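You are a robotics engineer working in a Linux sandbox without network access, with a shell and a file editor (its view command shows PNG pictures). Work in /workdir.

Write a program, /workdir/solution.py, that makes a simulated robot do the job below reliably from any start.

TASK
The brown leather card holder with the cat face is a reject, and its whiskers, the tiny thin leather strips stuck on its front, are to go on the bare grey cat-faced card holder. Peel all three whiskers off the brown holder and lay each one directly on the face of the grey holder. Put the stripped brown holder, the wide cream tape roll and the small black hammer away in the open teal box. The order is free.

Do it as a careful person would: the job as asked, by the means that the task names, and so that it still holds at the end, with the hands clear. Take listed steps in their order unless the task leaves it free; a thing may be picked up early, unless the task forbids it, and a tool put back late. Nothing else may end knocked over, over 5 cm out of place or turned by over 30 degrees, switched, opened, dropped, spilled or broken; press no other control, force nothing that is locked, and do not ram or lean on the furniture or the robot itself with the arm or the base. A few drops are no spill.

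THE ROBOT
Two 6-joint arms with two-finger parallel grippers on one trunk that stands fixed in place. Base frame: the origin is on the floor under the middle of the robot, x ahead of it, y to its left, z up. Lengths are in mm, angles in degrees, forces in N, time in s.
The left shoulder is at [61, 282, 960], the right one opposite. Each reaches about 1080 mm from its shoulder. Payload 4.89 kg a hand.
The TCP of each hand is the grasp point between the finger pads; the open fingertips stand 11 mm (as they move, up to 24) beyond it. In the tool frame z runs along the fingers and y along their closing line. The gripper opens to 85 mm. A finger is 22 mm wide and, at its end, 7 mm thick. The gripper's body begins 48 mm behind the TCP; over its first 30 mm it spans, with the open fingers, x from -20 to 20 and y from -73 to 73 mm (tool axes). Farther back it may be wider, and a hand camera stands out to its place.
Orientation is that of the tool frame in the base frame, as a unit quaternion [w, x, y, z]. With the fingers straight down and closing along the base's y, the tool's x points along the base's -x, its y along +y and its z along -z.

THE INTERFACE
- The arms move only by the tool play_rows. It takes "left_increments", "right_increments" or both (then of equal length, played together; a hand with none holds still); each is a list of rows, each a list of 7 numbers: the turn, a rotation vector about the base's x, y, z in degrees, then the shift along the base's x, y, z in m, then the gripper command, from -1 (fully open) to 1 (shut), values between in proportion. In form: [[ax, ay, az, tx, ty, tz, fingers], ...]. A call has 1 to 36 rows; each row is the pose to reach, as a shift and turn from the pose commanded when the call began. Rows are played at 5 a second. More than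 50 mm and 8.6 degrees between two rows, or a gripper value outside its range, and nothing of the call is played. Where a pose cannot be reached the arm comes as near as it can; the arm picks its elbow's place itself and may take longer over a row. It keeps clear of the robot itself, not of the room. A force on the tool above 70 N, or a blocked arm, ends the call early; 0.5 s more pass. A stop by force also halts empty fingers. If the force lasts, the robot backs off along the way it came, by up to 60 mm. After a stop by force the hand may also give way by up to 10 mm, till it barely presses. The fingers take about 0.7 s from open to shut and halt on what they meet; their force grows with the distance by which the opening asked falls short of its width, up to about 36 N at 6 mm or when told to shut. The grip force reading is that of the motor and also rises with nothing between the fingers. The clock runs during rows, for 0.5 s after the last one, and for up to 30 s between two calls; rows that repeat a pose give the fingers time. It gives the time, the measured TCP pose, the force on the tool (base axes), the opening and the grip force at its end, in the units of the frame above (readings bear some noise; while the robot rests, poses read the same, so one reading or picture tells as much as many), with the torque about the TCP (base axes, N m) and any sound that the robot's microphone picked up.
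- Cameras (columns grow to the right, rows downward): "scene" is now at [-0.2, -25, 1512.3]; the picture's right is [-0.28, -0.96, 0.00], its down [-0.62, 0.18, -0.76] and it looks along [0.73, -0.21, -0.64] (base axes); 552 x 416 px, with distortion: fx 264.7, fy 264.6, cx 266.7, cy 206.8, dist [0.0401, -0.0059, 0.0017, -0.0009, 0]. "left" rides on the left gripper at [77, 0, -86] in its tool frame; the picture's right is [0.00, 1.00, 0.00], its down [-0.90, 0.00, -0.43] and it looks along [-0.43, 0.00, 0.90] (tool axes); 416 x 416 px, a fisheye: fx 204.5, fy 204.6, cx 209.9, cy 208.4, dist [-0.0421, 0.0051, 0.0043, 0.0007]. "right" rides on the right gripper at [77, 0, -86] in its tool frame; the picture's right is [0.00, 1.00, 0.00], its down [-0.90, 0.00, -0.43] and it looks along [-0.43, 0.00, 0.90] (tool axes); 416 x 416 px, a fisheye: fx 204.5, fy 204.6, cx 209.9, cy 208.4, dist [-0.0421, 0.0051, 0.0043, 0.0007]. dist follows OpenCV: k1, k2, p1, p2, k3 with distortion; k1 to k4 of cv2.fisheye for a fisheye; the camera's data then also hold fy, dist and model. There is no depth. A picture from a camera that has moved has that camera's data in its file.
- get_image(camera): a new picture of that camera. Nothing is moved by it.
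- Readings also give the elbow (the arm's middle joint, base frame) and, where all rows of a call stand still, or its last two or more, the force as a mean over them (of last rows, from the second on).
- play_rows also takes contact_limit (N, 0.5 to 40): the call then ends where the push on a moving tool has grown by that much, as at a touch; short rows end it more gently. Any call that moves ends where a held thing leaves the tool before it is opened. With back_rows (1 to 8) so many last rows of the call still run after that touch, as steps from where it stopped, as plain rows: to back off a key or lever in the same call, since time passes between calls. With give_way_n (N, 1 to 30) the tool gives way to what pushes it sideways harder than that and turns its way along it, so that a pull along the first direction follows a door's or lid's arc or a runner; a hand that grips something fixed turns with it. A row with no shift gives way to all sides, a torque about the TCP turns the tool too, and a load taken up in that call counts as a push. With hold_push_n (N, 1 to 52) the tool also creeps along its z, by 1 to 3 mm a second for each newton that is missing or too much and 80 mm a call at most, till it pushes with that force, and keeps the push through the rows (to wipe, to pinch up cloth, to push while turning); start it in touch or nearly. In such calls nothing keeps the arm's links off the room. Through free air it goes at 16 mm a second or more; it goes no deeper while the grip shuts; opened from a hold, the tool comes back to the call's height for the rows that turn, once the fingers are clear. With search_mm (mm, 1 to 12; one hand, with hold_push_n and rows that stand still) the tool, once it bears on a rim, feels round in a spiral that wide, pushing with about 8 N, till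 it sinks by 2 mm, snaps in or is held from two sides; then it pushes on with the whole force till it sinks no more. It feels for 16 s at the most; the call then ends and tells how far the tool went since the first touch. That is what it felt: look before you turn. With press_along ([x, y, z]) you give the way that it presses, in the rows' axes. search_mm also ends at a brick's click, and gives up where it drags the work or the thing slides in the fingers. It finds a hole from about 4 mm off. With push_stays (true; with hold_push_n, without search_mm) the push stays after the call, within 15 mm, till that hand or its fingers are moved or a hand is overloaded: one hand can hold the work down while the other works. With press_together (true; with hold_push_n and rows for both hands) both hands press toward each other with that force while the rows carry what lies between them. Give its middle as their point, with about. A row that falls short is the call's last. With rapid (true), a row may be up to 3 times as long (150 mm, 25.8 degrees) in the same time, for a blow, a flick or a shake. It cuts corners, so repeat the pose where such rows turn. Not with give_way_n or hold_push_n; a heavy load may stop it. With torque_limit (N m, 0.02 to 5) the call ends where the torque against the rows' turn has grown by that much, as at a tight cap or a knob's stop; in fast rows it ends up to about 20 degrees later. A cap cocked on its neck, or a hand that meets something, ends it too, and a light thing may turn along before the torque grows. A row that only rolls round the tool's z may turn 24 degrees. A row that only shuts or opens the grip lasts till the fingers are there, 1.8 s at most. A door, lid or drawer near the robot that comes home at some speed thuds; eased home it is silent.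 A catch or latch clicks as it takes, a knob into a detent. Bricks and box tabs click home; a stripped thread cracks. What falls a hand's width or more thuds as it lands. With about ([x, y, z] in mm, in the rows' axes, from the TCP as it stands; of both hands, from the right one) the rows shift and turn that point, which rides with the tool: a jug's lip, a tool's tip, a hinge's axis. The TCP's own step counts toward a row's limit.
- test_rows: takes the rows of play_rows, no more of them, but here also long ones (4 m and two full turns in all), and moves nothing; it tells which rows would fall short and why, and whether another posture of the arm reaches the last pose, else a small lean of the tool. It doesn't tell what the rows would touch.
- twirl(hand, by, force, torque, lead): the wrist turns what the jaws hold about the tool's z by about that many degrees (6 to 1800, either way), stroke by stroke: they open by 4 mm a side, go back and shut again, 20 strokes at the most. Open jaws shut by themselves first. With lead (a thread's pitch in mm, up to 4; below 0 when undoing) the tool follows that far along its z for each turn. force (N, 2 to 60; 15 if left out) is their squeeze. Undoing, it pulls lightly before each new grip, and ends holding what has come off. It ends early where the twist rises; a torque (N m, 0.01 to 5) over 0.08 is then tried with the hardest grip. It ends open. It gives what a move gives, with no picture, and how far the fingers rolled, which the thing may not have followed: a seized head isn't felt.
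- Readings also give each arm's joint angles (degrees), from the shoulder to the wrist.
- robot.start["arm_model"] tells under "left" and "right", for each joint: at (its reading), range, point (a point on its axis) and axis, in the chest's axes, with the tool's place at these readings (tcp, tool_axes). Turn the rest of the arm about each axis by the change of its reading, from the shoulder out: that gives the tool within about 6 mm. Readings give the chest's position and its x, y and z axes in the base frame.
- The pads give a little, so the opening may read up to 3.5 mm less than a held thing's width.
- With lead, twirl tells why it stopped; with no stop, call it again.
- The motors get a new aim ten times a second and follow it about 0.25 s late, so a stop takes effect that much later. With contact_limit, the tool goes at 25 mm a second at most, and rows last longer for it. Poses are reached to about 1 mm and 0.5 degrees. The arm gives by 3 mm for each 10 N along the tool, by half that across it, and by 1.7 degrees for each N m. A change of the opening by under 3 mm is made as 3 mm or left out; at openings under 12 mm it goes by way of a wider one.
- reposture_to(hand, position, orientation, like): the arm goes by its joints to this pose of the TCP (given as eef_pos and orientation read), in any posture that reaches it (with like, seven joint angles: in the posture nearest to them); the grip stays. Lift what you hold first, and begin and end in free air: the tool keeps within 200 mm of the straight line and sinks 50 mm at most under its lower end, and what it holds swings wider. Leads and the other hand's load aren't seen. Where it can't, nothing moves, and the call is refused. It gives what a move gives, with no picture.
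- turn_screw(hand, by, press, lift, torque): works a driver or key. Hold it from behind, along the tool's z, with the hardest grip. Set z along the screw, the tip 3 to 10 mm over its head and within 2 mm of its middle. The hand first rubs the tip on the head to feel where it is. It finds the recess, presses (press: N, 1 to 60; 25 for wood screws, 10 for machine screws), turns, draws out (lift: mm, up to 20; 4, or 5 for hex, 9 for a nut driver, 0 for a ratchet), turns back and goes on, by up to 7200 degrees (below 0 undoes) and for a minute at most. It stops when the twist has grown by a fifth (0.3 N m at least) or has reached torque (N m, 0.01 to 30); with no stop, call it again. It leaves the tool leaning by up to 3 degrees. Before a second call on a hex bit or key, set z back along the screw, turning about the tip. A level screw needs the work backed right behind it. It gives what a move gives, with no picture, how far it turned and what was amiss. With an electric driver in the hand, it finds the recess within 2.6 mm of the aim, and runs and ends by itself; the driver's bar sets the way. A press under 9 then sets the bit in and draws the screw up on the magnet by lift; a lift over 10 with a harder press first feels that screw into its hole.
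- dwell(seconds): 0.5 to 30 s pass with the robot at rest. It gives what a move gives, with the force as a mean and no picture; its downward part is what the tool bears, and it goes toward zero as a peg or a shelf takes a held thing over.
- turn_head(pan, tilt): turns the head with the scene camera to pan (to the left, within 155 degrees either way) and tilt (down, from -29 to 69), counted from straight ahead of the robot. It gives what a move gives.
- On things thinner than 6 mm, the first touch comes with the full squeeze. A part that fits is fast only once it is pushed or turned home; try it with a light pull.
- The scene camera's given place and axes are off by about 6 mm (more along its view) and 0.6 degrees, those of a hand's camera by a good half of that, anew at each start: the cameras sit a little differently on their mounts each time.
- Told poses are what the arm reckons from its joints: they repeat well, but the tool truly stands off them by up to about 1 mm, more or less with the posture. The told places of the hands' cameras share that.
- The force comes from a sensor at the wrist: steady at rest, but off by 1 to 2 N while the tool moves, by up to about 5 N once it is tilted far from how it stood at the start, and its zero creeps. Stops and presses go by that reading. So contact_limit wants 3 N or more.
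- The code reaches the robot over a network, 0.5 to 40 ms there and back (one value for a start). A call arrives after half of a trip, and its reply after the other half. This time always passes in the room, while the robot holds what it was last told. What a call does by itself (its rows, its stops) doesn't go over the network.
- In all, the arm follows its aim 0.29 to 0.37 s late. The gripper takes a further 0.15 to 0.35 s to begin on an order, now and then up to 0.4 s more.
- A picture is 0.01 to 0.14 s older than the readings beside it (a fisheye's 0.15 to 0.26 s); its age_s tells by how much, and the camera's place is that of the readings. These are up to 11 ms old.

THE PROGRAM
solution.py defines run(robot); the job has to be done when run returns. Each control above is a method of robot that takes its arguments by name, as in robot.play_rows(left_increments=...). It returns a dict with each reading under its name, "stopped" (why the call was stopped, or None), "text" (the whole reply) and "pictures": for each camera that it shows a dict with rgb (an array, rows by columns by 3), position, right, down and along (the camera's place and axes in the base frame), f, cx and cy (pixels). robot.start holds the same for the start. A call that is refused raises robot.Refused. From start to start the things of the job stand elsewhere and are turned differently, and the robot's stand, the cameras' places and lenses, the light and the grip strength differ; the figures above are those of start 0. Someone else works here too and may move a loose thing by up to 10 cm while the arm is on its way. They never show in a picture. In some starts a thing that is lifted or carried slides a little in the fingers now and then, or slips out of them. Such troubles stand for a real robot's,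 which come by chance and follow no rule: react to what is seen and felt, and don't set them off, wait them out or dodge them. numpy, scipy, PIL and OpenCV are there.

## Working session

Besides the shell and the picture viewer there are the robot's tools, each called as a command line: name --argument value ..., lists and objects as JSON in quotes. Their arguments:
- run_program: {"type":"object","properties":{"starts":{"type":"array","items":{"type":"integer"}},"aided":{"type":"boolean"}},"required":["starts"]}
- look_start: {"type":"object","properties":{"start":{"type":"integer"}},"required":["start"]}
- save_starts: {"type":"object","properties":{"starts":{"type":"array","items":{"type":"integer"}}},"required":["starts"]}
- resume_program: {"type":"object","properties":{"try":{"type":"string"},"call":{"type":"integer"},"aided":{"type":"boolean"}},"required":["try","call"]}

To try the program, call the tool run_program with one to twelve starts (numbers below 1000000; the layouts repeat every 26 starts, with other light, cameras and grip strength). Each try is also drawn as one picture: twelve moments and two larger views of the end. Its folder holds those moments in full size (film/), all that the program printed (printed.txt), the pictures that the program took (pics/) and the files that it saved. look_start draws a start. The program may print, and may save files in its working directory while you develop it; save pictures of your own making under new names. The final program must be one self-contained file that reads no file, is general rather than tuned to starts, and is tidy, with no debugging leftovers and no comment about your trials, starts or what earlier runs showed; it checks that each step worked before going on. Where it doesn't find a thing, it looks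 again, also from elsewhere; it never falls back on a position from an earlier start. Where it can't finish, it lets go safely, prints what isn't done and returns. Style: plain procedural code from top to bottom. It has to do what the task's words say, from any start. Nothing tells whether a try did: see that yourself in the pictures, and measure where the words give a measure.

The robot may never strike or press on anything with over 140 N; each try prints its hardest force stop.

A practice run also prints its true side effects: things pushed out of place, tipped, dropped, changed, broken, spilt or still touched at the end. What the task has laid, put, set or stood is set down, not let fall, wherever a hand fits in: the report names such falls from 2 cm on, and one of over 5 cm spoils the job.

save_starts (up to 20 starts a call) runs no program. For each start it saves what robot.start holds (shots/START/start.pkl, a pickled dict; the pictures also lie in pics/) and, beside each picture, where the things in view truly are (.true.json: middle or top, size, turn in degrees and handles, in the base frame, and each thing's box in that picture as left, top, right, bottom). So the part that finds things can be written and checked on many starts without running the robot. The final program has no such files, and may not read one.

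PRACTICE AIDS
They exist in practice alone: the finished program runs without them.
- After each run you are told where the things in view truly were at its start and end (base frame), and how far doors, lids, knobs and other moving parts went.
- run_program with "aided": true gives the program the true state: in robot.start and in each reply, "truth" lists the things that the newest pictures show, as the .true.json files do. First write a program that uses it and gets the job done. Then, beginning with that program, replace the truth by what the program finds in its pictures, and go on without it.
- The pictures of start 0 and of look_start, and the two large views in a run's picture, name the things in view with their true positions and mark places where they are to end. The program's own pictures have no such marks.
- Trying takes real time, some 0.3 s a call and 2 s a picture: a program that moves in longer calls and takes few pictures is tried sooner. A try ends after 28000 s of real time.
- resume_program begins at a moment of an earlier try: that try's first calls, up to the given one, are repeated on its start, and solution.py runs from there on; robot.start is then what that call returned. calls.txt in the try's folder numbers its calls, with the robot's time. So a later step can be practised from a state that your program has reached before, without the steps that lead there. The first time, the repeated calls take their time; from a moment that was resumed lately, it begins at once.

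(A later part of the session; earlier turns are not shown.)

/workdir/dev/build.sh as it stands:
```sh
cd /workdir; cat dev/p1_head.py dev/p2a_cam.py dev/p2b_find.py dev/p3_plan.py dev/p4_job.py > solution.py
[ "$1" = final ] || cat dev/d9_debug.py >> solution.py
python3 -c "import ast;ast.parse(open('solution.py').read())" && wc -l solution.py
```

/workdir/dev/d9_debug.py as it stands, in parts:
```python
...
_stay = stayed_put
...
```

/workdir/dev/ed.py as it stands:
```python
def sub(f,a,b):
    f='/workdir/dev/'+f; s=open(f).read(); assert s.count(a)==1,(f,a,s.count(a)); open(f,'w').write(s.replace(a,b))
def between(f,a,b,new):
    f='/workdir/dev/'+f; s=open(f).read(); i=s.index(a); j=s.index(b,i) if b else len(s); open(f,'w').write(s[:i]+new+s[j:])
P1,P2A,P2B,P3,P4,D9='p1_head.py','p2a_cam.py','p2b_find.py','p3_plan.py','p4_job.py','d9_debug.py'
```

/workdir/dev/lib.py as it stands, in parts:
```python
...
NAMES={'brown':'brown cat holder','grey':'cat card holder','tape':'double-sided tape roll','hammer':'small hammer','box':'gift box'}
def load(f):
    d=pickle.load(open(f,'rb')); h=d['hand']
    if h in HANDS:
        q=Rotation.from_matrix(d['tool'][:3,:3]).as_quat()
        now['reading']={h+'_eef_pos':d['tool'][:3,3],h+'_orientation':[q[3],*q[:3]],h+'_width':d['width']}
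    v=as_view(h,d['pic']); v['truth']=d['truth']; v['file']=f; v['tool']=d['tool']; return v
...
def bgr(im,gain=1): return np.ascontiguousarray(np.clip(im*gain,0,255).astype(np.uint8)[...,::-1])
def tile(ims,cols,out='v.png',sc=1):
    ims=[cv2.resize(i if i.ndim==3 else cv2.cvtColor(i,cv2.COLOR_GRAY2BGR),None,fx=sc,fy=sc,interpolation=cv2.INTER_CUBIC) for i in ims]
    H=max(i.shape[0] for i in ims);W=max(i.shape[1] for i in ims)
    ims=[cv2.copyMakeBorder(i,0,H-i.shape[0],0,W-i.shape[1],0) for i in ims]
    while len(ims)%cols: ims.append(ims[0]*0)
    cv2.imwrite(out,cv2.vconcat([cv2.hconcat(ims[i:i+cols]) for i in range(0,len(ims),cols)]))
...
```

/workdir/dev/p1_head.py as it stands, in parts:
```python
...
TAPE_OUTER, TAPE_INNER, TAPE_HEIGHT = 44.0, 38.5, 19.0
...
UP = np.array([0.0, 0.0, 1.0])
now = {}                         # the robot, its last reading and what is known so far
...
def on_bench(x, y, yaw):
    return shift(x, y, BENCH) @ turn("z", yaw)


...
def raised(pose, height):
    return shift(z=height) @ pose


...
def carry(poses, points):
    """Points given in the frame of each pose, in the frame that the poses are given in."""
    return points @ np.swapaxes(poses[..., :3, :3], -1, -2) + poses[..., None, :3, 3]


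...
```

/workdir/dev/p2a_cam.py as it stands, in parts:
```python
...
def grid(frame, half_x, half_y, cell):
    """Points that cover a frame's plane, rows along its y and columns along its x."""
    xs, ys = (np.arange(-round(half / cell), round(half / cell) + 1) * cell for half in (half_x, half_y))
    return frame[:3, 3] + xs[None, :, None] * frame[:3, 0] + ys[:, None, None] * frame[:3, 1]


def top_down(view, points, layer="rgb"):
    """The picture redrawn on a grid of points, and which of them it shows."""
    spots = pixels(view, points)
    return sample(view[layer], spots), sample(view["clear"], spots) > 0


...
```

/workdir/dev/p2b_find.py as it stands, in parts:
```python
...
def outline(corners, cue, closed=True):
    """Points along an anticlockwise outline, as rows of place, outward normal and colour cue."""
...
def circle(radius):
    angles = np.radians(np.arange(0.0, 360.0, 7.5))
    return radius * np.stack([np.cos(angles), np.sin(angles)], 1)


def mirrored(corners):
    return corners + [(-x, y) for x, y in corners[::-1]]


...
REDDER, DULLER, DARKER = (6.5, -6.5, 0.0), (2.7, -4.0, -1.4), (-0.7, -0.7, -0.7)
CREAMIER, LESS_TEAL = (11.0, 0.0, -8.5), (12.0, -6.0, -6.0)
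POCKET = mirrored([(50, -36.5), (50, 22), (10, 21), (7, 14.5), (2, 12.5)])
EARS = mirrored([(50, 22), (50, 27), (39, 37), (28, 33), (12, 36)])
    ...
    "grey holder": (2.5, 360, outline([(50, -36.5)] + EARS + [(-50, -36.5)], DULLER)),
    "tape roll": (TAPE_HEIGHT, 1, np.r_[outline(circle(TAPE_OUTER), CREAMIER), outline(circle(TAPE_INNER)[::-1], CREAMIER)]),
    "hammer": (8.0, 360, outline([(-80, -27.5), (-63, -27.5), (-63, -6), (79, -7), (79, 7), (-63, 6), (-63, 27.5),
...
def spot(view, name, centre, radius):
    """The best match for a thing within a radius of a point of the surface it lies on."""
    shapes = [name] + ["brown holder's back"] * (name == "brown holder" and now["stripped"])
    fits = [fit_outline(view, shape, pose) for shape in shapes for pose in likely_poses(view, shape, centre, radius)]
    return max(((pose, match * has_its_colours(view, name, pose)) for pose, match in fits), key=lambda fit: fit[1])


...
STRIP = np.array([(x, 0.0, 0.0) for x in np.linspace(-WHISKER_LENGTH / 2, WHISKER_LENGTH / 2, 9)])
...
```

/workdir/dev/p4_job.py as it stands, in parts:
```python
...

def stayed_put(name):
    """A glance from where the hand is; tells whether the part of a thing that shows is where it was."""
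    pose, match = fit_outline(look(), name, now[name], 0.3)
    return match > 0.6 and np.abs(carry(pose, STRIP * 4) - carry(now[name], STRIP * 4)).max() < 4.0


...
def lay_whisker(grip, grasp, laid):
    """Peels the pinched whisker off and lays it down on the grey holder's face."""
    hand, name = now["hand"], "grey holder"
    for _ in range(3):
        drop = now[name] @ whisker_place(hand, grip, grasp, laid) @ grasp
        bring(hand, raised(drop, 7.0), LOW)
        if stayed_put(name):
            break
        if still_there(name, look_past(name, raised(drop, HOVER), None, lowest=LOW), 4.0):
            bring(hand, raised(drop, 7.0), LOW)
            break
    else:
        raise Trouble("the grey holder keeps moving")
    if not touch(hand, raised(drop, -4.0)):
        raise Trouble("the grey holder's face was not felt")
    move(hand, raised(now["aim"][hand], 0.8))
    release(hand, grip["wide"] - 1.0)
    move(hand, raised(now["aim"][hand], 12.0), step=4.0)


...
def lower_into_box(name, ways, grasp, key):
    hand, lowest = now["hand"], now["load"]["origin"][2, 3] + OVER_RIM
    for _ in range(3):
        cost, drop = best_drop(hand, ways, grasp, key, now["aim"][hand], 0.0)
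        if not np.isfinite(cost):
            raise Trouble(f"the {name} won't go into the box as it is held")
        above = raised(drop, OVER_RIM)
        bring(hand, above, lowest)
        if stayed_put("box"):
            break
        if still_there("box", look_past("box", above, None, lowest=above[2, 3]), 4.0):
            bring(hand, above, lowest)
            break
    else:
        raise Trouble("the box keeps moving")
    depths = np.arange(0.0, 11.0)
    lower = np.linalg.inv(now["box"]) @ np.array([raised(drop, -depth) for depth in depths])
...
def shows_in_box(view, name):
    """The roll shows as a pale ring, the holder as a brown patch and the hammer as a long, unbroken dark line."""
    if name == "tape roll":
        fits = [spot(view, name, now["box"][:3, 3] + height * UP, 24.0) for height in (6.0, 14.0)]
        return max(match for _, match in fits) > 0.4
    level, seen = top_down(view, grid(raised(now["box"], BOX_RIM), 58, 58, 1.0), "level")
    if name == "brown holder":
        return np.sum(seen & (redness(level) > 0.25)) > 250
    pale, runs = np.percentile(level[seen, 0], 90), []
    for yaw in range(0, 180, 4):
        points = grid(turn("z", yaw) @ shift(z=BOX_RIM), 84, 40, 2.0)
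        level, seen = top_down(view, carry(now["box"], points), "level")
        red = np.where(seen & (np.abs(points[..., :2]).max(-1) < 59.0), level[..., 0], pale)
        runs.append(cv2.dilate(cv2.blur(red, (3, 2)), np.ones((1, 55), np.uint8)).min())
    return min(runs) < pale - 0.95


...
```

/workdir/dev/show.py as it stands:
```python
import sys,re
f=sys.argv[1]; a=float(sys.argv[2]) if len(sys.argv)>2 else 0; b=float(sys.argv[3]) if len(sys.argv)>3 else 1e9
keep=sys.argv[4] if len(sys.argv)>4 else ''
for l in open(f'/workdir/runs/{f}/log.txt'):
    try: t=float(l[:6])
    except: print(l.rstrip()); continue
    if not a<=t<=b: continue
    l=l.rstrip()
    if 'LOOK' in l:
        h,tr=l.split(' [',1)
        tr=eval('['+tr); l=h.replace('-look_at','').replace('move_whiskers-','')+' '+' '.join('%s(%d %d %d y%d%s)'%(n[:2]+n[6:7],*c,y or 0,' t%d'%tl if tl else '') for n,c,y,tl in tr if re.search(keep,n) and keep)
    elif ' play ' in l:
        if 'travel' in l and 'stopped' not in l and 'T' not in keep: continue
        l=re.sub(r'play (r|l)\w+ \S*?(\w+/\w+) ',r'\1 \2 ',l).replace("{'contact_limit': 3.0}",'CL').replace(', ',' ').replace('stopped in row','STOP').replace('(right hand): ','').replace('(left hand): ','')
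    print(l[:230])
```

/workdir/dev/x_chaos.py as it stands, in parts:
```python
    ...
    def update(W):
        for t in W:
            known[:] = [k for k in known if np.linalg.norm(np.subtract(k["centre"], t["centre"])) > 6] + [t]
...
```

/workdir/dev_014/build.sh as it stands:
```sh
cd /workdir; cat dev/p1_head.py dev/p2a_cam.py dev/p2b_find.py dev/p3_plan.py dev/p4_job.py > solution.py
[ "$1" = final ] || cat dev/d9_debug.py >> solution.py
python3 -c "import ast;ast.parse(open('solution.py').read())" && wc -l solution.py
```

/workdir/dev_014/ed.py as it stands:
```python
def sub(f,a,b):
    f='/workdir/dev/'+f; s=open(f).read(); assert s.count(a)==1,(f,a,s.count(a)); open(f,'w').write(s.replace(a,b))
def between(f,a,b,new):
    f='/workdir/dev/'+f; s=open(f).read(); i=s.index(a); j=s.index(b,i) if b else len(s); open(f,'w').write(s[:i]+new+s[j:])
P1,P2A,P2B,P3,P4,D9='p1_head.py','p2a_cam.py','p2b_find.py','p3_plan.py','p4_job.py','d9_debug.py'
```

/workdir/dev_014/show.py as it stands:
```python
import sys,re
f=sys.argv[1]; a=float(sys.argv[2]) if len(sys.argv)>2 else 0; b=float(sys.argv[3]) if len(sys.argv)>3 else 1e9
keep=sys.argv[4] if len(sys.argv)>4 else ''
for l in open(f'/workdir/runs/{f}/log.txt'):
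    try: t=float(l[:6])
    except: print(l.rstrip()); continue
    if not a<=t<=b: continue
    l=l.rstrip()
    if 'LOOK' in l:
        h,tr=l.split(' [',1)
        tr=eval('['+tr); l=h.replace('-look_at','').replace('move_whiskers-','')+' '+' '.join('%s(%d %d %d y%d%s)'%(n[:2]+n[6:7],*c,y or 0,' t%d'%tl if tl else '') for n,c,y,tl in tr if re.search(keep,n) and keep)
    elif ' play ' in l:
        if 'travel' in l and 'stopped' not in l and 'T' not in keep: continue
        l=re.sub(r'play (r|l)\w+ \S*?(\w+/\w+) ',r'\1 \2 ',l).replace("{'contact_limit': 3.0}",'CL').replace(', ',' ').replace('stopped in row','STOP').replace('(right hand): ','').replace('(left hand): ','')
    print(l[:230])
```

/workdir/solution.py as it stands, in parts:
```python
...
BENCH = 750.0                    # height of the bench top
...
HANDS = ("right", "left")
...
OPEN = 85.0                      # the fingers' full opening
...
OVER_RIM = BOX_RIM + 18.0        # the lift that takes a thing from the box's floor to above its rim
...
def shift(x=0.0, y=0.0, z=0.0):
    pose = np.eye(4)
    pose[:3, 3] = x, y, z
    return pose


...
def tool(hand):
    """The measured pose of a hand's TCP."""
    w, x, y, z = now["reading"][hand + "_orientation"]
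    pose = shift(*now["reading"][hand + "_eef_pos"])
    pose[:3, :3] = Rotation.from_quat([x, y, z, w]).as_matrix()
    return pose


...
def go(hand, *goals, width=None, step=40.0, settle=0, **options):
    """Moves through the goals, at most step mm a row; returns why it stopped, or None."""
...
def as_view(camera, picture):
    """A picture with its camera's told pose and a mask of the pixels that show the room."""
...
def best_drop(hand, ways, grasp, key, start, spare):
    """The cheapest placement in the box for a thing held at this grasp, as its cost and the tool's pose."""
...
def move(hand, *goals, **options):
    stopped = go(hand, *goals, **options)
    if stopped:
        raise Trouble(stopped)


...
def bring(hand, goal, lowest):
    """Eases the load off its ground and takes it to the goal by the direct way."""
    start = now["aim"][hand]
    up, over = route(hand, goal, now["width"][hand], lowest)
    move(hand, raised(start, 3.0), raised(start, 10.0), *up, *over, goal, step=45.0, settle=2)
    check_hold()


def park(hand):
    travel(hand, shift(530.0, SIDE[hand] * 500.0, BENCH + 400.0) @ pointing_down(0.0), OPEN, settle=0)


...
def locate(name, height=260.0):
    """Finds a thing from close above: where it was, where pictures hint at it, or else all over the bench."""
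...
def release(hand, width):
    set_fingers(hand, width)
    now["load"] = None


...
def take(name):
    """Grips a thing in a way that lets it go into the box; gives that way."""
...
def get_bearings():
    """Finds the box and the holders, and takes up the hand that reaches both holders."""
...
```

```bash
cd /workdir; grep -h glance runs/019_*/log.txt | awk '{print $3,$(NF-3),$(NF-2),$(NF-1),$NF}' | sort | tr '\n' ';'; echo; python3 dev/show.py 019_start16 130 260 'brown c|T' | grep -v "travel\|calib" | sed -E 's/ T \[[^]]*\]//' | cut -c1-170 | head -60
```

```text
box 0.68 0.21 d1.2 True;box 0.91 0.70 d0.4 True;box 0.92 0.55 d0.8 True;box 0.93 0.50 d1.0 True;box 0.93 0.71 d0.3 True;box 0.94 0.52 d0.6 True;box 0.94 0.73 d1.1 True;box 0.95 0.47 d0.8 True;box 0.97 0.55 d0.8 True;box 0.98 0.39 d1.1 True;box 0.98 0.48 d1.0 True;box 0.98 0.51 d0.5 True;box 0.98 0.51 d0.7 True;box 0.98 0.53 d0.8 True;box 0.98 0.60 d0.5 True;box 0.99 0.51 d0.2 True;box 1.00 0.50 d0.5 True;grey 0.92 0.34 d4.1 False;grey 0.92 0.38 d1.7 True;grey 0.92 0.40 d2.3 True;grey 0.92 0.42 d2.1 True;grey 0.92 0.43 d2.1 True;grey 0.93 0.40 d4.1 False;grey 0.93 0.64 d1.7 True;grey 0.94 0.41 d1.8 True;grey 0.94 0.63 d2.8 True;grey 0.94 0.78 d0.9 True;grey 0.95 0.40 d2.4 True;grey 0.95 0.44 d2.5 True;grey 0.95 0.57 d2.4 True;grey 0.96 0.42 d2.1 True;grey 0.96 0.58 d1.4 True;grey 0.96 0.59 d2.0 True;grey 1.03 0.42 d2.8 True;grey 1.05 0.45 d3.2 True;
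 131.8 LOOK 19_s-whiskers_on_grey-locate-follow brc(539 185 753 y-44)
 131.8   spot grey holder (649.5 57.5 750.0 y-59) 0.90
 131.8   strips ['(29.1 -13.2 4.5 y-151)', '(-28.9 -21.8 4.5 y179)', '(-39.9 -4.7 4.5 y168)']
 135.8 LOOK 20_-whiskers_on_brown-locate-follow brc(539 185 753 y-44)
 135.8   spot brown holder (539.0 185.0 750.0 y-44) 0.93
 140.5 LOOK 21_whiskers_on_brown brc(539 185 753 y-44)
 140.5   still brown holder (539.0 185.0 750.0 y-44) (539.0 185.4 750.0 y-45) 0.89 True
 145.4 LOOK 22_whiskers_on_brown brc(539 185 753 y-44)
 145.4   still brown holder (539.0 185.4 750.0 y-45) (538.9 184.9 750.0 y-44) 0.79 True
 150.3 LOOK 23_whiskers_on_brown brc(539 185 753 y-44)
 150.3   still brown holder (538.9 184.9 750.0 y-44) (539.4 185.0 750.0 y-44) 0.90 True
 150.3   strips []
 160.7 LOOK 24_take_whisker-look_past brc(539 185 753 y-44)
 160.7   still grey holder (649.5 57.5 750.0 y-59) (648.1 57.3 750.0 y-60) 0.97 True
 164.1 r take_whisker/touch 11 CL [629.2 91.2 777.7] goal [628.8 91.0 768.2] tilt 0 F [-0.4 0.3 0.8] w 36.8 STOP 7 the force on the tool changed
 164.9 r move_whiskers/take_whisker 1  [629.0 91.2 778.6] goal [629.2 91.2 778.6] tilt 0 F [0.1 0.5 0.0] w 36.8
 168.0 r take_whisker/set_fingers 6  [629.0 91.2 778.7] goal [629.2 91.2 778.6] tilt 0 F [0.0 0.6 0.0] w 26.0
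 170.7 r lay_whisker/bring 8  [637.1 81.6 784.6] goal [637.1 82.2 784.7] tilt 0 F [0.0 0.4 -0.1] w 26.0
 170.7 LOOK 25_iskers-lay_whisker-stayed_put-stayed_put brc(539 185 753 y-44)
 170.7   glance grey holder 0.93 0.64 d1.7 True
 172.6 r lay_whisker/touch 8 CL [637.4 81.8 778.8] goal [637.1 82.2 773.7] tilt 0 F [-0.1 0.1 0.4] w 26.0 STOP 7 the force on the tool changed
 173.4 r move_whiskers/lay_whisker 1  [637.3 81.7 779.8] goal [637.4 81.8 779.6] tilt 0 F [-0.3 0.3 -1.1] w 26.0
 175.7 r release/set_fingers 6  [637.3 81.7 779.8] goal [637.4 81.8 779.6] tilt 0 F [-0.6 0.2 -1.0] w 34.8
 177.2 r move_whiskers/lay_whisker 4  [636.9 81.7 791.2] goal [637.4 81.8 791.6] tilt 0 F [-0.4 0.1 -0.7] w 34.8
 180.7 LOOK 26_s-whiskers_on_grey-locate-follow brc(539 185 753 y-44)
 180.7   spot grey holder (649.1 57.5 750.0 y-59) 0.93
 180.7   strips ['(29.2 -13.2 4.5 y-151)', '(-28.8 -21.8 4.5 y179)', '(-26.9 -2.6 4.5 y-180)']
 184.5 LOOK 27_put_away-locate-follow brc(539 185 753 y-44)
 184.5   spot brown holder (538.5 185.1 750.0 y-44) 0.92
 193.9 LOOK 28_put_away-take-use brc(539 185 753 y-44)
 200.3 LOOK 29_put_away-take-use brc(539 185 753 y-44)
 204.3 LOOK 30_put_away-take-use brc(539 185 753 y-44)
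 207.7 LOOK 31_put_away-take-locate-follow brc(539 185 753 y-44)
 207.7   spot box (802.9 93.7 750.0 y45) 0.96
 210.4 LOOK 32_put_away-take-locate-follow brc(539 185 753 y-44)
 210.4   spot brown holder (538.9 184.2 750.0 y-45) 0.92
 217.6 LOOK 33_put_away-take brc(539 185 753 y-44)
 217.6   still brown holder (538.9 184.2 750.0 y-45) (539.0 184.3 750.0 y-44) 0.92 True
 219.0 l put_away/take 3  [502.4 208.3 785.7] goal [502.5 208.6 785.9] tilt 40 F [-1.9 -0.1 2.5] w 70.4
 221.8 l take/touch 12 CL [502.5 208.4 770.1] goal [502.5 208.6 763.9] tilt 40 F [-1.4 -0.1 3.2] w 70.4 STOP 11 the force on the tool changed
 222.6 l put_away/take 1  [502.4 208.3 772.1] goal [502.5 208.4 772.2] tilt 40 F [-1.5 0.1 1.9] w 70.4
 224.9 l take/set_fingers 6  [502.4 208.4 772.7] goal [502.5 208.4 772.2] tilt 40 F [-1.5 -0.3 5.5] w 58.8
 227.8 l lower_into_box/bring 15  [687.0 139.2 925.2] goal [794.9 98.9 948.2] tilt 2 F [-0.4 0.0 1.0] w 6.4 STOP 11 the held thing left the tool;
 227.8 TROUBLE stopped in row 11 (left hand): the held thing left the tool; the commanded pose is now the measured one
 229.6 l recover/set_fingers 6  [686.7 139.3 925.2] goal [687.0 139.2 925.2] tilt 13 F [-0.5 0.3 0.9] w 0.0
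 231.8 l release/set_fingers 6  [686.7 139.3 925.2] goal [687.0 139.2 925.2] tilt 13 F [-0.3 0.2 0.8] w 10.8
 232.7 l recover/recover 1  [686.7 139.3 925.2] goal [687.0 139.2 925.2] tilt 13 F [-0.3 0.5 0.7] w 10.8
 234.8 LOOK 34_put_away-follow brc(678 145 766 y-46 t20)
 234.8   spot brown holder (671.6 134.4 750.0 y132) 0.49
 234.8   spot brown holder (683.3 143.5 750.0 y-49) 0.63
 238.6 LOOK 35_put_away-follow brc(678 145 766 y-46 t20)
 238.6   spot brown holder (679.0 145.7 750.0 y-46) 0.68
 238.6   spot brown holder (679.2 145.3 750.0 y-46) 0.68
 249.5 LOOK 36_put_away-follow brc(678 145 766 y-46 t20)
 249.5   spot brown holder (677.5 146.3 750.0 y-43) 0.57
 249.5   spot brown holder (677.5 146.6 750.0 y-42) 0.57
 253.7 LOOK 37_put_away-locate-follow brc(678 145 766 y-46 t20)
 253.7   spot box (803.4 93.9 750.0 y45) 0.93
 256.5 LOOK 38_put_away-locate-follow brc(678 145 766 y-46 t20)
 256.5   spot brown holder (670.7 132.4 750.0 y133) 0.53
```

```bash
cd /workdir && for s in 12 19; do python3 dev/show.py 019_start$s 170 260 'double' | grep -A4 "LOOK.*put_away-locate" | grep -B1 -A3 "spot box" | grep -v " r \| l " | cut -c1-120 | sed -n 1,12p; done; cat dev/t_inbox.py
```

```text
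 194.4 LOOK 29_put_away-locate-follow do-(738 178 762 y-45 t3)
 194.4   spot box (842.7 53.8 750.0 y46) 0.96
 194.4   spot tape roll (10.1 136.7 750.0 y0) 0.00
 194.4   spot tape roll (739.8 180.0 750.0 y0) 0.52
 194.4   spot tape roll (739.1 176.7 750.0 y0) 0.53
--
 233.2 LOOK 33_put_away-locate-follow do-(829 54 768 y-73 t3)
 233.2   spot box (843.0 53.5 750.0 y46) 0.95
 233.2   spot tape roll (833.8 50.9 756.0 y0) 0.33
 233.2   spot tape roll (833.4 54.6 764.0 y0) 0.33
 235.8 LOOK 34_put_away-locate-follow do-(829 54 768 y-73 t3)
 196.2 LOOK 30_put_away-locate-follow do-(738 249 762 y-45 t3)
 196.2   spot box (842.2 125.9 750.0 y45) 0.95
 196.2   spot tape roll (1378.4 -171.6 750.0 y0) 0.27
 196.2   spot tape roll (821.6 125.9 750.0 y0) 0.14
 196.2   spot tape roll (739.6 248.1 750.0 y0) 0.45
--
 236.3 LOOK 34_put_away-locate-follow do-(828 126 768 y-71 t3)
 236.3   spot box (843.3 125.4 750.0 y45) 0.95
 236.3   spot tape roll (829.6 126.5 756.0 y0) 0.27
 236.3   spot tape roll (830.3 130.2 764.0 y0) 0.31
 238.6 LOOK 35_put_away-locate-follow do-(828 126 768 y-71 t3)
exec(open('/workdir/dev/lib.py').read())
def band(v,b):
    best=0
    for yaw in range(0,180,6):
        P=grid(turn('z',yaw)@shift(z=BOX_RIM),84,60,2.0)
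        level,seen=top_down(v,carry(b,P),'level')
        red=cv2.blur(level[...,0],(1,3))
        lighter=np.minimum(np.roll(red,6,0),np.roll(red,-6,0))-red
        ev=np.tanh(lighter/0.25)*seen*(np.abs(P[...,:2]).max(-1)<55)
        best=max(best,cv2.blur(ev.astype(np.float32),(50,1),borderType=cv2.BORDER_CONSTANT).max())
    return best
res={}
for f in sorted(sum([glob.glob(f'runs/{a}/*put_away-locate*.pkl') for a in sys.argv[1:]],[])):
    d=pickle.load(open(f,'rb')); b=[on_bench(*t.get('centre',t.get('top'))[:2],t['yaw']) for t in d['truth'] if t['name']=='gift box']
    if not b: continue
    b=b[0]; e=np.array(d['pic']['position'])
    if np.linalg.norm(e[:2]-b[:2,3])>110 or not 1030<e[2]<1160: continue
    v=load(f); now['mount']=d['now']['mount']; now['box']=b
    ins=[t['name'][:2] for t in d['truth'] if t['name'] in NAMES.values() and t['name']!='gift box' and np.linalg.norm(np.array(t.get('centre',t.get('top'))[:2])-b[:2,3])<60]
    res.setdefault(('hammer','sm' in ins),[]).append(band(v,b))
    level, seen = top_down(v, grid(raised(b, BOX_RIM), 58, 58, 1.0), "level")
    res.setdefault(('holder','br' in ins),[]).append(np.sum(seen & (redness(level) > 0.25)))
    if 'sm' not in ins: res.setdefault(('tape','do' in ins),[]).append(max(spot(v, 'tape roll', b[:3, 3] + height * UP, 24.0)[1] for height in (6.0, 14.0)))
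for k in sorted(res): a=np.sort(res[k]); print(k,len(a),a[:4],a[-4:])
```

```bash
cd /workdir && python3 - <<'EOF'
exec(open('/workdir/dev/lib.py').read())
ims=[]
for f in ('019_start12/29_*','019_start12/33_*','019_start19/34_*','019_start0/*put_away-locate*','019_start11/*put_away-locate*','019_start17/*put_away-locate*'):
    F=sorted(glob.glob('runs/'+f),key=lambda f:int(os.path.basename(f).split('_')[0])); f=F[-3] if len(F)>3 else F[0]; v=load(f); d=pickle.load(open(f,'rb')); now['mount']=d['now']['mount']
    b=d['now']['box']; ims.append(bgr(top_down(v,grid(raised(b,20),100,100,0.6))[0]))
tile(ims,3)
EOF
```

```text
(no output)
```

View /workdir/v.png

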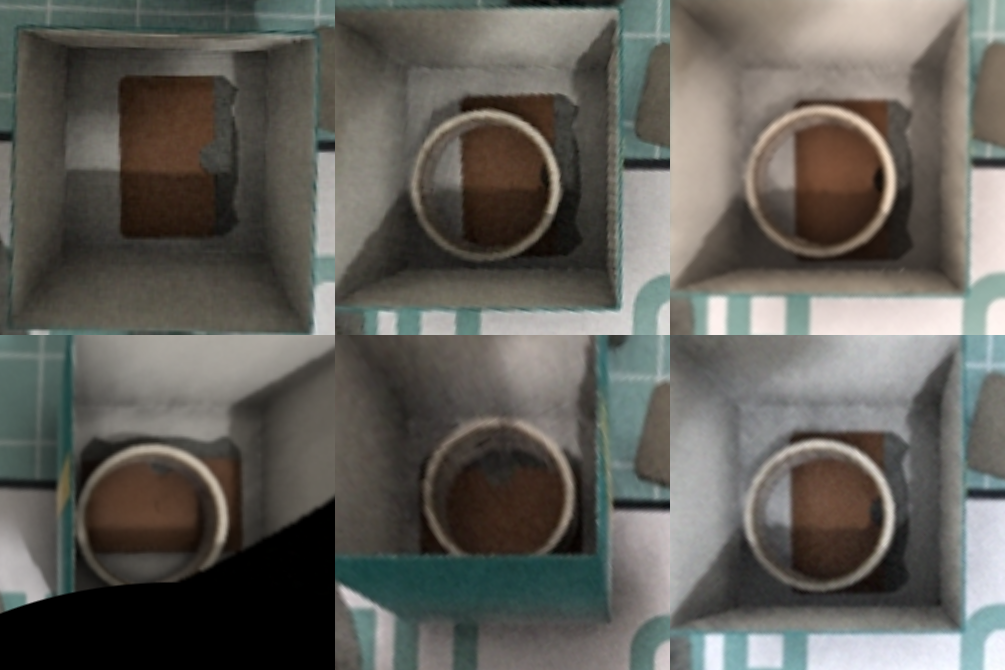

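```bash
cd /workdir && cat > /tmp/e.py <<'EOF'
exec(open('dev/ed.py').read())
sub(P2B,'''CREAMIER, LESS_TEAL = (11.0, 0.0, -8.5), (12.0, -6.0, -6.0)
''','''CREAMIER, LESS_TEAL, LIGHTER = (11.0, 0.0, -8.5), (12.0, -6.0, -6.0), (3.0, 2.0, 0.0)
''')
sub(P2B,'''def mirrored(''','''def ring(cue):
    return np.r_[outline(circle(TAPE_OUTER), cue), outline(circle(TAPE_INNER)[::-1], cue)]


def mirrored(''')
sub(P2B,'''np.r_[outline(circle(TAPE_OUTER), CREAMIER), outline(circle(TAPE_INNER)[::-1], CREAMIER)]),''','''ring(CREAMIER)),
    "tape roll in the box": (TAPE_HEIGHT, 1, ring(LIGHTER)),''')
sub(P4,'''    return match > 0.6 and np.abs(carry(pose, STRIP * 4) - carry(now[name], STRIP * 4)).max() < 4.0''','''    return match > 0.6 and np.abs(carry(pose, STRIP * 4) - carry(now[name], STRIP * 4)).max() < slack''')
sub(P4,"def stayed_put(name):","def stayed_put(name, slack):")
sub(P4,"if stayed_put(name):","if stayed_put(name, 6.0):")
sub(P4,'if stayed_put("box"):','if stayed_put("box", 3.0):')
sub(D9,"def stayed_put(name):\n    s = _stay(name)","def stayed_put(name, slack):\n    s = _stay(name, slack)")
EOF
python3 /tmp/e.py; cat > dev/t_inbox.py <<'EOF'
exec(open('/workdir/dev/lib.py').read())
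res={}
for f in sorted(sum([glob.glob(f'runs/{a}/*put_away-locate*.pkl') for a in sys.argv[1:]],[])):
    d=pickle.load(open(f,'rb')); b=[on_bench(*t.get('centre',t.get('top'))[:2],t['yaw']) for t in d['truth'] if t['name']=='gift box']
    if not b: continue
    b=b[0]; e=np.array(d['pic']['position'])
    if np.linalg.norm(e[:2]-b[:2,3])>110 or not 1030<e[2]<1160: continue
    v=load(f); now['mount']=d['now']['mount']; now['box']=b
    ins=[t['name'][:2] for t in d['truth'] if t['name'] in NAMES.values() and t['name']!='gift box' and np.linalg.norm(np.array(t.get('centre',t.get('top'))[:2])-b[:2,3])<60]
    res.setdefault(('tape','do' in ins,'sm' in ins),[]).append(max(spot(v, 'tape roll in the box', b[:3, 3] + height * UP, 24.0)[1] for height in (6.0, 14.0,26.0)))
    for n,k in (('hammer','sm'),('brown holder','br')): res.setdefault((n,k in ins,0),[]).append(float(shows_in_box(v,n)))
for k in sorted(res): a=np.sort(res[k]); print(k,len(a),a[:5],a[-5:])
EOF
timeout 500 python3 dev/t_inbox.py '01[2479]_*'
```

```text
('brown holder', False, 0) 27 [0. 0. 0. 0. 0.] [1. 1. 1. 1. 1.]
('brown holder', True, 0) 92 [0. 0. 0. 0. 0.] [1. 1. 1. 1. 1.]
('hammer', False, 0) 88 [0. 0. 0. 0. 0.] [0. 1. 1. 1. 1.]
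('hammer', True, 0) 31 [1. 1. 1. 1. 1.] [1. 1. 1. 1. 1.]
('tape', False, False) 62 [0.1  0.11 0.11 0.11 0.11] [0.23 0.23 0.24 0.24 0.24]
('tape', False, True) 4 [0.19 0.21 0.24 0.28] [0.19 0.21 0.24 0.28]
('tape', True, False) 26 [0.65 0.84 0.95 0.96 0.96] [0.99 0.99 1.   1.   1.  ]
('tape', True, True) 27 [0.48 0.61 0.62 0.63 0.68] [0.88 0.88 0.89 0.89 0.9 ]
```

```bash
cd /workdir && cat > /tmp/e.py <<'EOF'
exec(open('dev/ed.py').read())
sub(P4,'''spot(view, name, now["box"][:3, 3] + height * UP, 24.0) for height in (6.0, 14.0)]''','''spot(view, "tape roll in the box", now["box"][:3, 3] + height * UP, 24.0) for height in (6.0, 14.0, 26.0)]''')
EOF
python3 /tmp/e.py; cat > dev/t_inbox.py <<'EOF'
exec(open('/workdir/dev/lib.py').read())
ims=[]
for f in sorted(sum([glob.glob(f'runs/{a}/*put_away-locate*.pkl') for a in sys.argv[1:]],[])):
    d=pickle.load(open(f,'rb')); b=[on_bench(*t.get('centre',t.get('top'))[:2],t['yaw']) for t in d['truth'] if t['name']=='gift box']
    if not b: continue
    b=b[0]; e=np.array(d['pic']['position'])
    if np.linalg.norm(e[:2]-b[:2,3])>110 or not 1030<e[2]<1160: continue
    v=load(f); now['mount']=d['now']['mount']; now['box']=b
    ins=[t['name'][:2] for t in d['truth'] if t['name'] in NAMES.values() and t['name']!='gift box' and np.linalg.norm(np.array(t.get('centre',t.get('top'))[:2])-b[:2,3])<60]
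    for n,k in (('hammer','sm'),('brown holder','br')):
        if shows_in_box(v,n)!=(k in ins):
            print(f[5:19],n,ins,int(np.linalg.norm(e[:2]-b[:2,3]))); im=bgr(top_down(v,grid(raised(b,97),80,80,1))[0]); cv2.putText(im,n[:3]+str(k in ins),(5,15),0,0.5,(0,0,255)); ims.append(im)
tile(ims[:24],8)
EOF
timeout 500 python3 dev/t_inbox.py '01[2479]_*' | cut -c1-70 | head -30
```

```text
012_start6/32_ brown holder ['br', 'do', 'sm'] 107
014_start11/10 brown holder ['br'] 45
014_start11/10 hammer ['br'] 44
014_start11/10 brown holder ['ca', 'br'] 92
014_start11/10 brown holder ['br'] 69
014_start11/10 brown holder ['br'] 44
014_start11/10 brown holder ['br'] 44
014_start11/10 brown holder ['br'] 68
014_start11/10 brown holder ['br'] 69
014_start11/10 brown holder ['br'] 45
014_start11/10 brown holder ['br'] 44
014_start11/11 brown holder ['br'] 44
014_start11/11 brown holder ['ca', 'br'] 92
014_start11/11 brown holder ['br'] 69
014_start11/11 brown holder ['br'] 45
014_start11/12 brown holder ['br'] 45
014_start11/12 brown holder ['br'] 69
014_start11/12 brown holder ['br'] 70
014_start11/12 brown holder ['br'] 45
014_start11/12 brown holder ['br'] 45
014_start11/87 brown holder ['br'] 90
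014_start11/88 brown holder ['br'] 90
014_start11/89 brown holder ['br'] 68
014_start11/90 brown holder ['br'] 43
014_start11/91 hammer ['br'] 44
014_start11/92 brown holder ['br'] 43
014_start11/93 hammer ['br'] 43
014_start11/94 brown holder ['br'] 68
014_start11/95 brown holder ['br'] 68
014_start11/96 brown holder ['br'] 44
```

View /workdir/v.png

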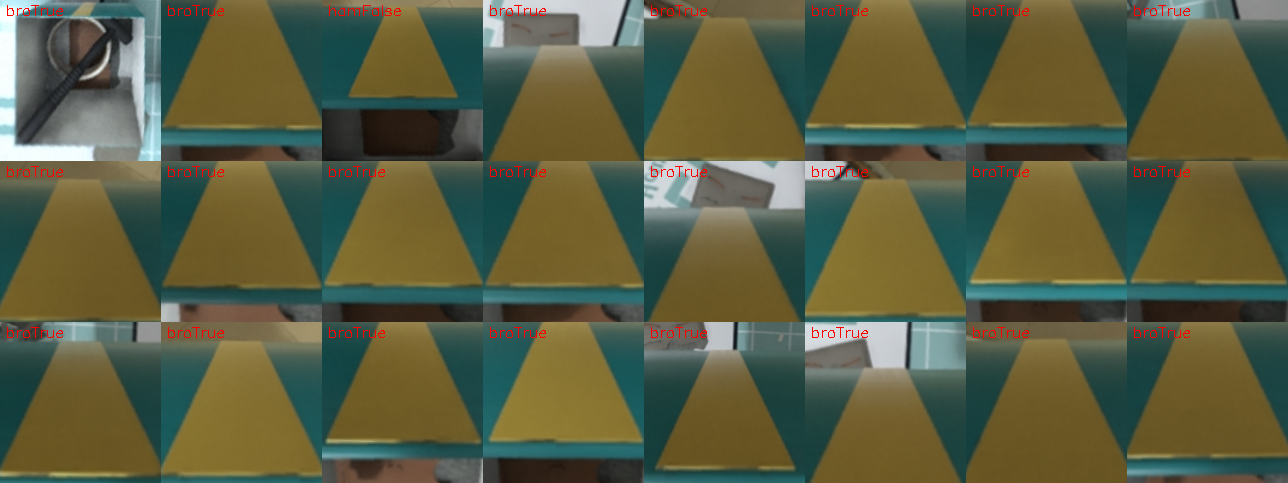

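```bash
cd /workdir && cat > dev/x_fall.py <<'EOF'

def run(robot):
    now.clear()
    now.update(robot=robot, reading=robot.start, bench=shift(z=BENCH), mount={}, surveys={}, failed=[], stowed=[])
    now.update(aim={hand: tool(hand) for hand in HANDS}, width=dict.fromkeys(HANDS, OPEN))
    now.update(load=None, searches=0, stripped=True)
    now["views"] = [as_view(camera, picture) for camera, picture in robot.start["pictures"].items()]
    get_bearings()
    name = "brown holder"
    locate(name); ways, grasp, key = take(name); hand = now["hand"]
    above = raised(best_drop(hand, ways, grasp, key, now["aim"][hand], 0.0)[1], OVER_RIM)
    try:
        bring(hand, above, now["load"]["origin"][2, 3] + OVER_RIM)
        for k in range(14):
            move(hand, raised(above, -25), above, step=2.5)
    except Trouble as t:
        print(now["reading"]["time_s"], tool(hand)[:3, 3], t)
    release(hand, ways["free"]); go(hand, above); locate("box", 290.0); park(hand)
EOF
sh dev/build.sh && cat dev/x_fall.py >> solution.py
```

```text
1370 solution.py
```

run_program --starts '[17,4,11]' --aided true

```text
start 17: the program ran to its end; ended at 91 s after 40 calls; force stops 0; side effects: none; picture: runs/020_start17/film.png
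truly, at the start (base frame, mm): cat card holder middle [650.0, 57.0, 753.0], turned -59.0 degrees; brown cat holder middle [538.0, 185.0, 753.0], turned -45.0 degrees; double-sided tape roll middle [703.0, 214.0, 762.0], turned -45.0 degrees; small hammer middle [818.0, -136.0, 758.0], turned -5.0 degrees; folded leather liner sheet middle [614.0, 449.0, 759.0], its own corners [[375.0, 475.0, 758.0], [377.0, 471.0, 757.0], [593.0, 687.0, 757.0], [591.0, 689.0, 759.0]], 52% lying open; folded faux leather middle [626.0, 444.0, 758.0], its own corners [[494.0, 364.0, 761.0], [376.0, 470.0, 754.0], [593.0, 687.0, 755.0], [590.0, 689.0, 761.0]], 59% lying open; faux leather sheet middle [624.0, 448.0, 753.0], its own corners [[391.0, 479.0, 753.0], [651.0, 207.0, 753.0], [858.0, 422.0, 753.0], [596.0, 684.0, 753.0]], 100% lying open; faux leather sheet middle [625.0, 447.0, 751.0], its own corners [[392.0, 480.0, 751.0], [651.0, 203.0, 751.0], [859.0, 420.0, 751.0], [596.0, 684.0, 751.0]], 100% lying open; leather offcut middle [428.0, 309.0, 752.0], turned -45.0 degrees; leather offcut middle [412.0, 307.0, 752.0], turned -45.0 degrees; leather offcut middle [416.0, 291.0, 752.0], turned -45.0 degrees; leather offcut middle [386.0, 351.0, 751.0], turned -45.0 degrees; leather offcut middle [392.0, 294.0, 750.0], turned -45.0 degrees; leather offcut middle [375.0, 315.0, 751.0], turned -45.0 degrees; thread wisp middle [353.0, 322.0, 750.0], turned -45.0 degrees; tape liner scrap middle [355.0, 331.0, 752.0], turned -45.0 degrees
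truly, at the end (base frame, mm): cat card holder middle [650.0, 57.0, 753.0], turned -59.0 degrees; brown cat holder middle [536.0, 191.0, 753.0], turned -41.0 degrees; gift box top [803.0, 95.0, 754.0], turned -45.0 degrees; double-sided tape roll middle [703.0, 214.0, 762.0], turned -45.0 degrees; small hammer middle [818.0, -136.0, 758.0], turned -5.0 degrees; folded leather liner sheet middle [614.0, 449.0, 759.0], its own corners [[375.0, 475.0, 758.0], [377.0, 471.0, 757.0], [593.0, 687.0, 757.0], [591.0, 689.0, 759.0]], 52% lying open; folded faux leather middle [626.0, 444.0, 758.0], its own corners [[494.0, 364.0, 761.0], [376.0, 470.0, 754.0], [593.0, 687.0, 755.0], [590.0, 689.0, 761.0]], 59% lying open; faux leather sheet middle [624.0, 448.0, 753.0], its own corners [[391.0, 479.0, 753.0], [651.0, 207.0, 753.0], [858.0, 422.0, 753.0], [596.0, 684.0, 753.0]], 100% lying open; faux leather sheet middle [625.0, 447.0, 751.0], its own corners [[392.0, 480.0, 751.0], [651.0, 203.0, 751.0], [859.0, 420.0, 751.0], [596.0, 684.0, 751.0]], 100% lying open; leather offcut middle [386.0, 351.0, 751.0], turned -45.0 degrees
truly, parts that move: table drawer slides from 0 (shut) to 280 (open) mm: 0 at the start, 0 to 0 on the way, 0 at the end
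80.1 [560.6 188.  898.9] stopped in row 7 (left hand): the held thing left the tool; the commanded pose is now the measured one

start 4: the program ran to its end; ended at 93 s after 33 calls; force stops 0; side effects: none; picture: runs/020_start4/film.png
truly, at the start (base frame, mm): cat card holder middle [720.0, -84.0, 753.0], turned -59.0 degrees; brown cat holder middle [609.0, 43.0, 753.0], turned -45.0 degrees; double-sided tape roll middle [773.0, 72.0, 762.0], turned -45.0 degrees; small hammer middle [944.0, -326.0, 758.0], turned -111.0 degrees; leather offcut middle [498.0, 167.0, 752.0], turned -45.0 degrees; leather offcut middle [502.0, 178.0, 751.0], turned -45.0 degrees; leather offcut middle [483.0, 166.0, 752.0], turned -45.0 degrees; leather offcut middle [487.0, 150.0, 752.0], turned -45.0 degrees; leather offcut middle [463.0, 152.0, 750.0], turned -45.0 degrees; leather offcut middle [457.0, 209.0, 751.0], turned -45.0 degrees; leather offcut middle [445.0, 174.0, 751.0], turned -45.0 degrees; tape liner scrap middle [425.0, 190.0, 752.0], turned -45.0 degrees; thread wisp middle [424.0, 181.0, 750.0], turned -45.0 degrees; leather offcut middle [424.0, 200.0, 751.0], turned -45.0 degrees; leather sliver middle [449.0, 117.0, 750.0], turned -45.0 degrees; tape liner scrap middle [419.0, 169.0, 752.0], turned -45.0 degrees
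truly, at the end (base frame, mm): cat card holder middle [720.0, -84.0, 753.0], turned -59.0 degrees; brown cat holder middle [883.0, -54.0, 757.0], turned -136.0 degrees; double-sided tape roll middle [773.0, 72.0, 762.0], turned -45.0 degrees; small hammer middle [944.0, -326.0, 758.0], turned -111.0 degrees
truly, parts that move: table drawer slides from 0 (shut) to 280 (open) mm: 0 at the start, 0 to 0 on the way, 0 at the end
84.1 [878.8 -39.2 943.4] stopped in row 22 (right hand): the held thing left the tool; the commanded pose is now the measured one

start 11: the program ran to its end; ended at 136 s after 42 calls; force stops 0; side effects: none; picture: runs/020_start11/film.png
truly, at the start (base frame, mm): cat card holder middle [756.0, -49.0, 753.0], turned -59.0 degrees; brown cat holder middle [645.0, 79.0, 753.0], turned -45.0 degrees; double-sided tape roll middle [809.0, 108.0, 762.0], turned -45.0 degrees; small hammer middle [963.0, -214.0, 758.0], turned -68.0 degrees; leather offcut middle [534.0, 203.0, 752.0], turned -45.0 degrees; tape liner scrap middle [461.0, 225.0, 752.0], turned -45.0 degrees; leather offcut middle [518.0, 201.0, 752.0], turned -45.0 degrees; leather offcut middle [481.0, 209.0, 751.0], turned -45.0 degrees; thread wisp middle [459.0, 216.0, 750.0], turned -45.0 degrees; leather offcut middle [498.0, 188.0, 750.0], turned -45.0 degrees; folded leather liner sheet middle [720.0, 343.0, 759.0], its own corners [[481.0, 368.0, 758.0], [483.0, 365.0, 757.0], [699.0, 581.0, 757.0], [697.0, 583.0, 759.0]], 52% lying open; folded faux leather middle [732.0, 338.0, 758.0], its own corners [[600.0, 258.0, 761.0], [482.0, 364.0, 754.0], [699.0, 581.0, 755.0], [697.0, 583.0, 761.0]], 59% lying open; faux leather sheet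 middle [730.0, 342.0, 753.0], its own corners [[498.0, 373.0, 753.0], [757.0, 101.0, 753.0], [964.0, 316.0, 753.0], [702.0, 578.0, 753.0]], 100% lying open; faux leather sheet middle [731.0, 341.0, 751.0], its own corners [[498.0, 374.0, 751.0], [757.0, 97.0, 751.0], [966.0, 314.0, 751.0], [702.0, 578.0, 751.0]], 100% lying open
truly, at the end (base frame, mm): cat card holder middle [756.0, -49.0, 753.0], turned -59.0 degrees; brown cat holder middle [933.0, -20.0, 757.0], turned -133.0 degrees; double-sided tape roll middle [809.0, 108.0, 762.0], turned -45.0 degrees; small hammer middle [963.0, -214.0, 758.0], turned -68.0 degrees
truly, parts that move: table drawer slides from 0 (shut) to 280 (open) mm: 0 at the start, 0 to 0 on the way, 0 at the end
```

```bash
cd /workdir; T=$(grep -m1 TROUBLE runs/019_start17/log.txt | cut -c1-6); echo $T; python3 dev/show.py 019_start17 $(python3 -c "print($T-5,$T+135)") 'whi|crook' | grep "LOOK.*\(grey\|take\)\|TROUBLE\|touch\|take_whisker/set_fing\|strips\|bring" | sed -E 's/ T \[[^]]*\]//; s/tilt 0 //; s/ F \[[^]]*\]//' | cut -c1-150 | head -40
```

```text
95.7
  93.2 r take_whisker/set_fingers 6  [504.6 183.5 778.1] goal [504.6 183.4 778.4] w 26.1
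  95.7 r lay_whisker/bring 11  [610.5 68.4 797.0] goal [611.7 66.7 784.7] w 20.8 STOP 9 the held thing left the tool;
  95.7 TROUBLE stopped in row 9 (right hand): the held thing left the tool; the commanded pose is now the measured one
 103.6 LOOK 16_s-whiskers_on_grey-locate-follow crd(652 26 756 y-29) brw(522 205 756 y-67) brw(588 128 752 y131)
 103.6   strips ['(29.1 -13.0 4.5 y-152)']
 122.5   strips ['(-24.6 2.6 4.5 y158)']
 131.2 LOOK 21_take_whisker-look_past crd(652 26 756 y-29) brw(522 205 756 y-67) brw(588 128 752 y131)
 134.8 r take_whisker/touch 11 CL [517.8 203.0 777.4] goal [517.8 203.0 769.2] w 36.0 STOP 8 the force on the tool changed
 137.9 r take_whisker/set_fingers 6  [517.6 203.1 778.3] goal [517.8 203.0 778.3] w 26.1
 140.8 r lay_whisker/bring 10  [616.5 70.4 784.0] goal [616.2 70.6 784.7] w 26.1
 142.9 r lay_whisker/touch 8 CL [616.4 70.5 778.3] goal [616.2 70.6 773.7] w 26.1 STOP 8 the force on the tool changed
 151.1 LOOK 23_s-whiskers_on_grey-locate-follow crd(652 26 756 y-29) brw(621 72 756 y-74) brw(588 128 752 y131)
 151.1   strips ['(29.1 -13.0 4.5 y-151)', '(-26.4 -16.8 4.5 y164)']
 154.9   strips ['(622.8 68.3 0.0 y105)', '(655.7 22.6 0.0 y149)', '(585.6 128.9 0.0 y129)']
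 159.4   strips ['(586.5 128.1 0.0 y130)']
 164.6 r take_whisker/touch 11 CL [592.5 121.4 774.2] goal [592.3 121.3 765.5] w 13.9 STOP 7 the force on the tool changed
 168.5 r take_whisker/set_fingers 6  [592.4 121.3 774.1] goal [592.5 121.4 774.1] w 7.9
 172.3 r take_whisker/set_fingers 6  [592.3 121.2 774.9] goal [592.4 121.3 774.1] w 0.0
 172.3 TROUBLE the whisker is not between the fingers
 181.7 LOOK 26_s-whiskers_on_grey-locate-follow crd(652 26 756 y-29) brw(621 72 756 y-74) brw(588 128 752 y126)
 181.7   strips ['(28.8 -13.6 4.5 y-152)', '(-26.2 -17.4 4.5 y164)']
 197.7   strips []
 206.2   strips ['(621.4 69.6 0.0 y105)', '(654.4 23.3 0.0 y149)', '(585.7 128.8 0.0 y124)']
 210.9   strips ['(586.1 128.2 0.0 y125)']
 214.8 r take_whisker/touch 11 CL [582.7 133.5 774.3] goal [582.7 133.1 765.5] w 13.9 STOP 7 the force on the tool changed
 223.0 r take_whisker/set_fingers 6  [582.8 133.6 774.2] goal [582.7 133.5 774.3] w 5.6
 226.9 r take_whisker/set_fingers 6  [582.7 133.6 774.8] goal [582.8 133.7 774.2] w 3.3
 229.5 r lay_whisker/bring 8  [637.8 88.8 785.3] goal [637.9 89.5 786.0] w 3.3
```

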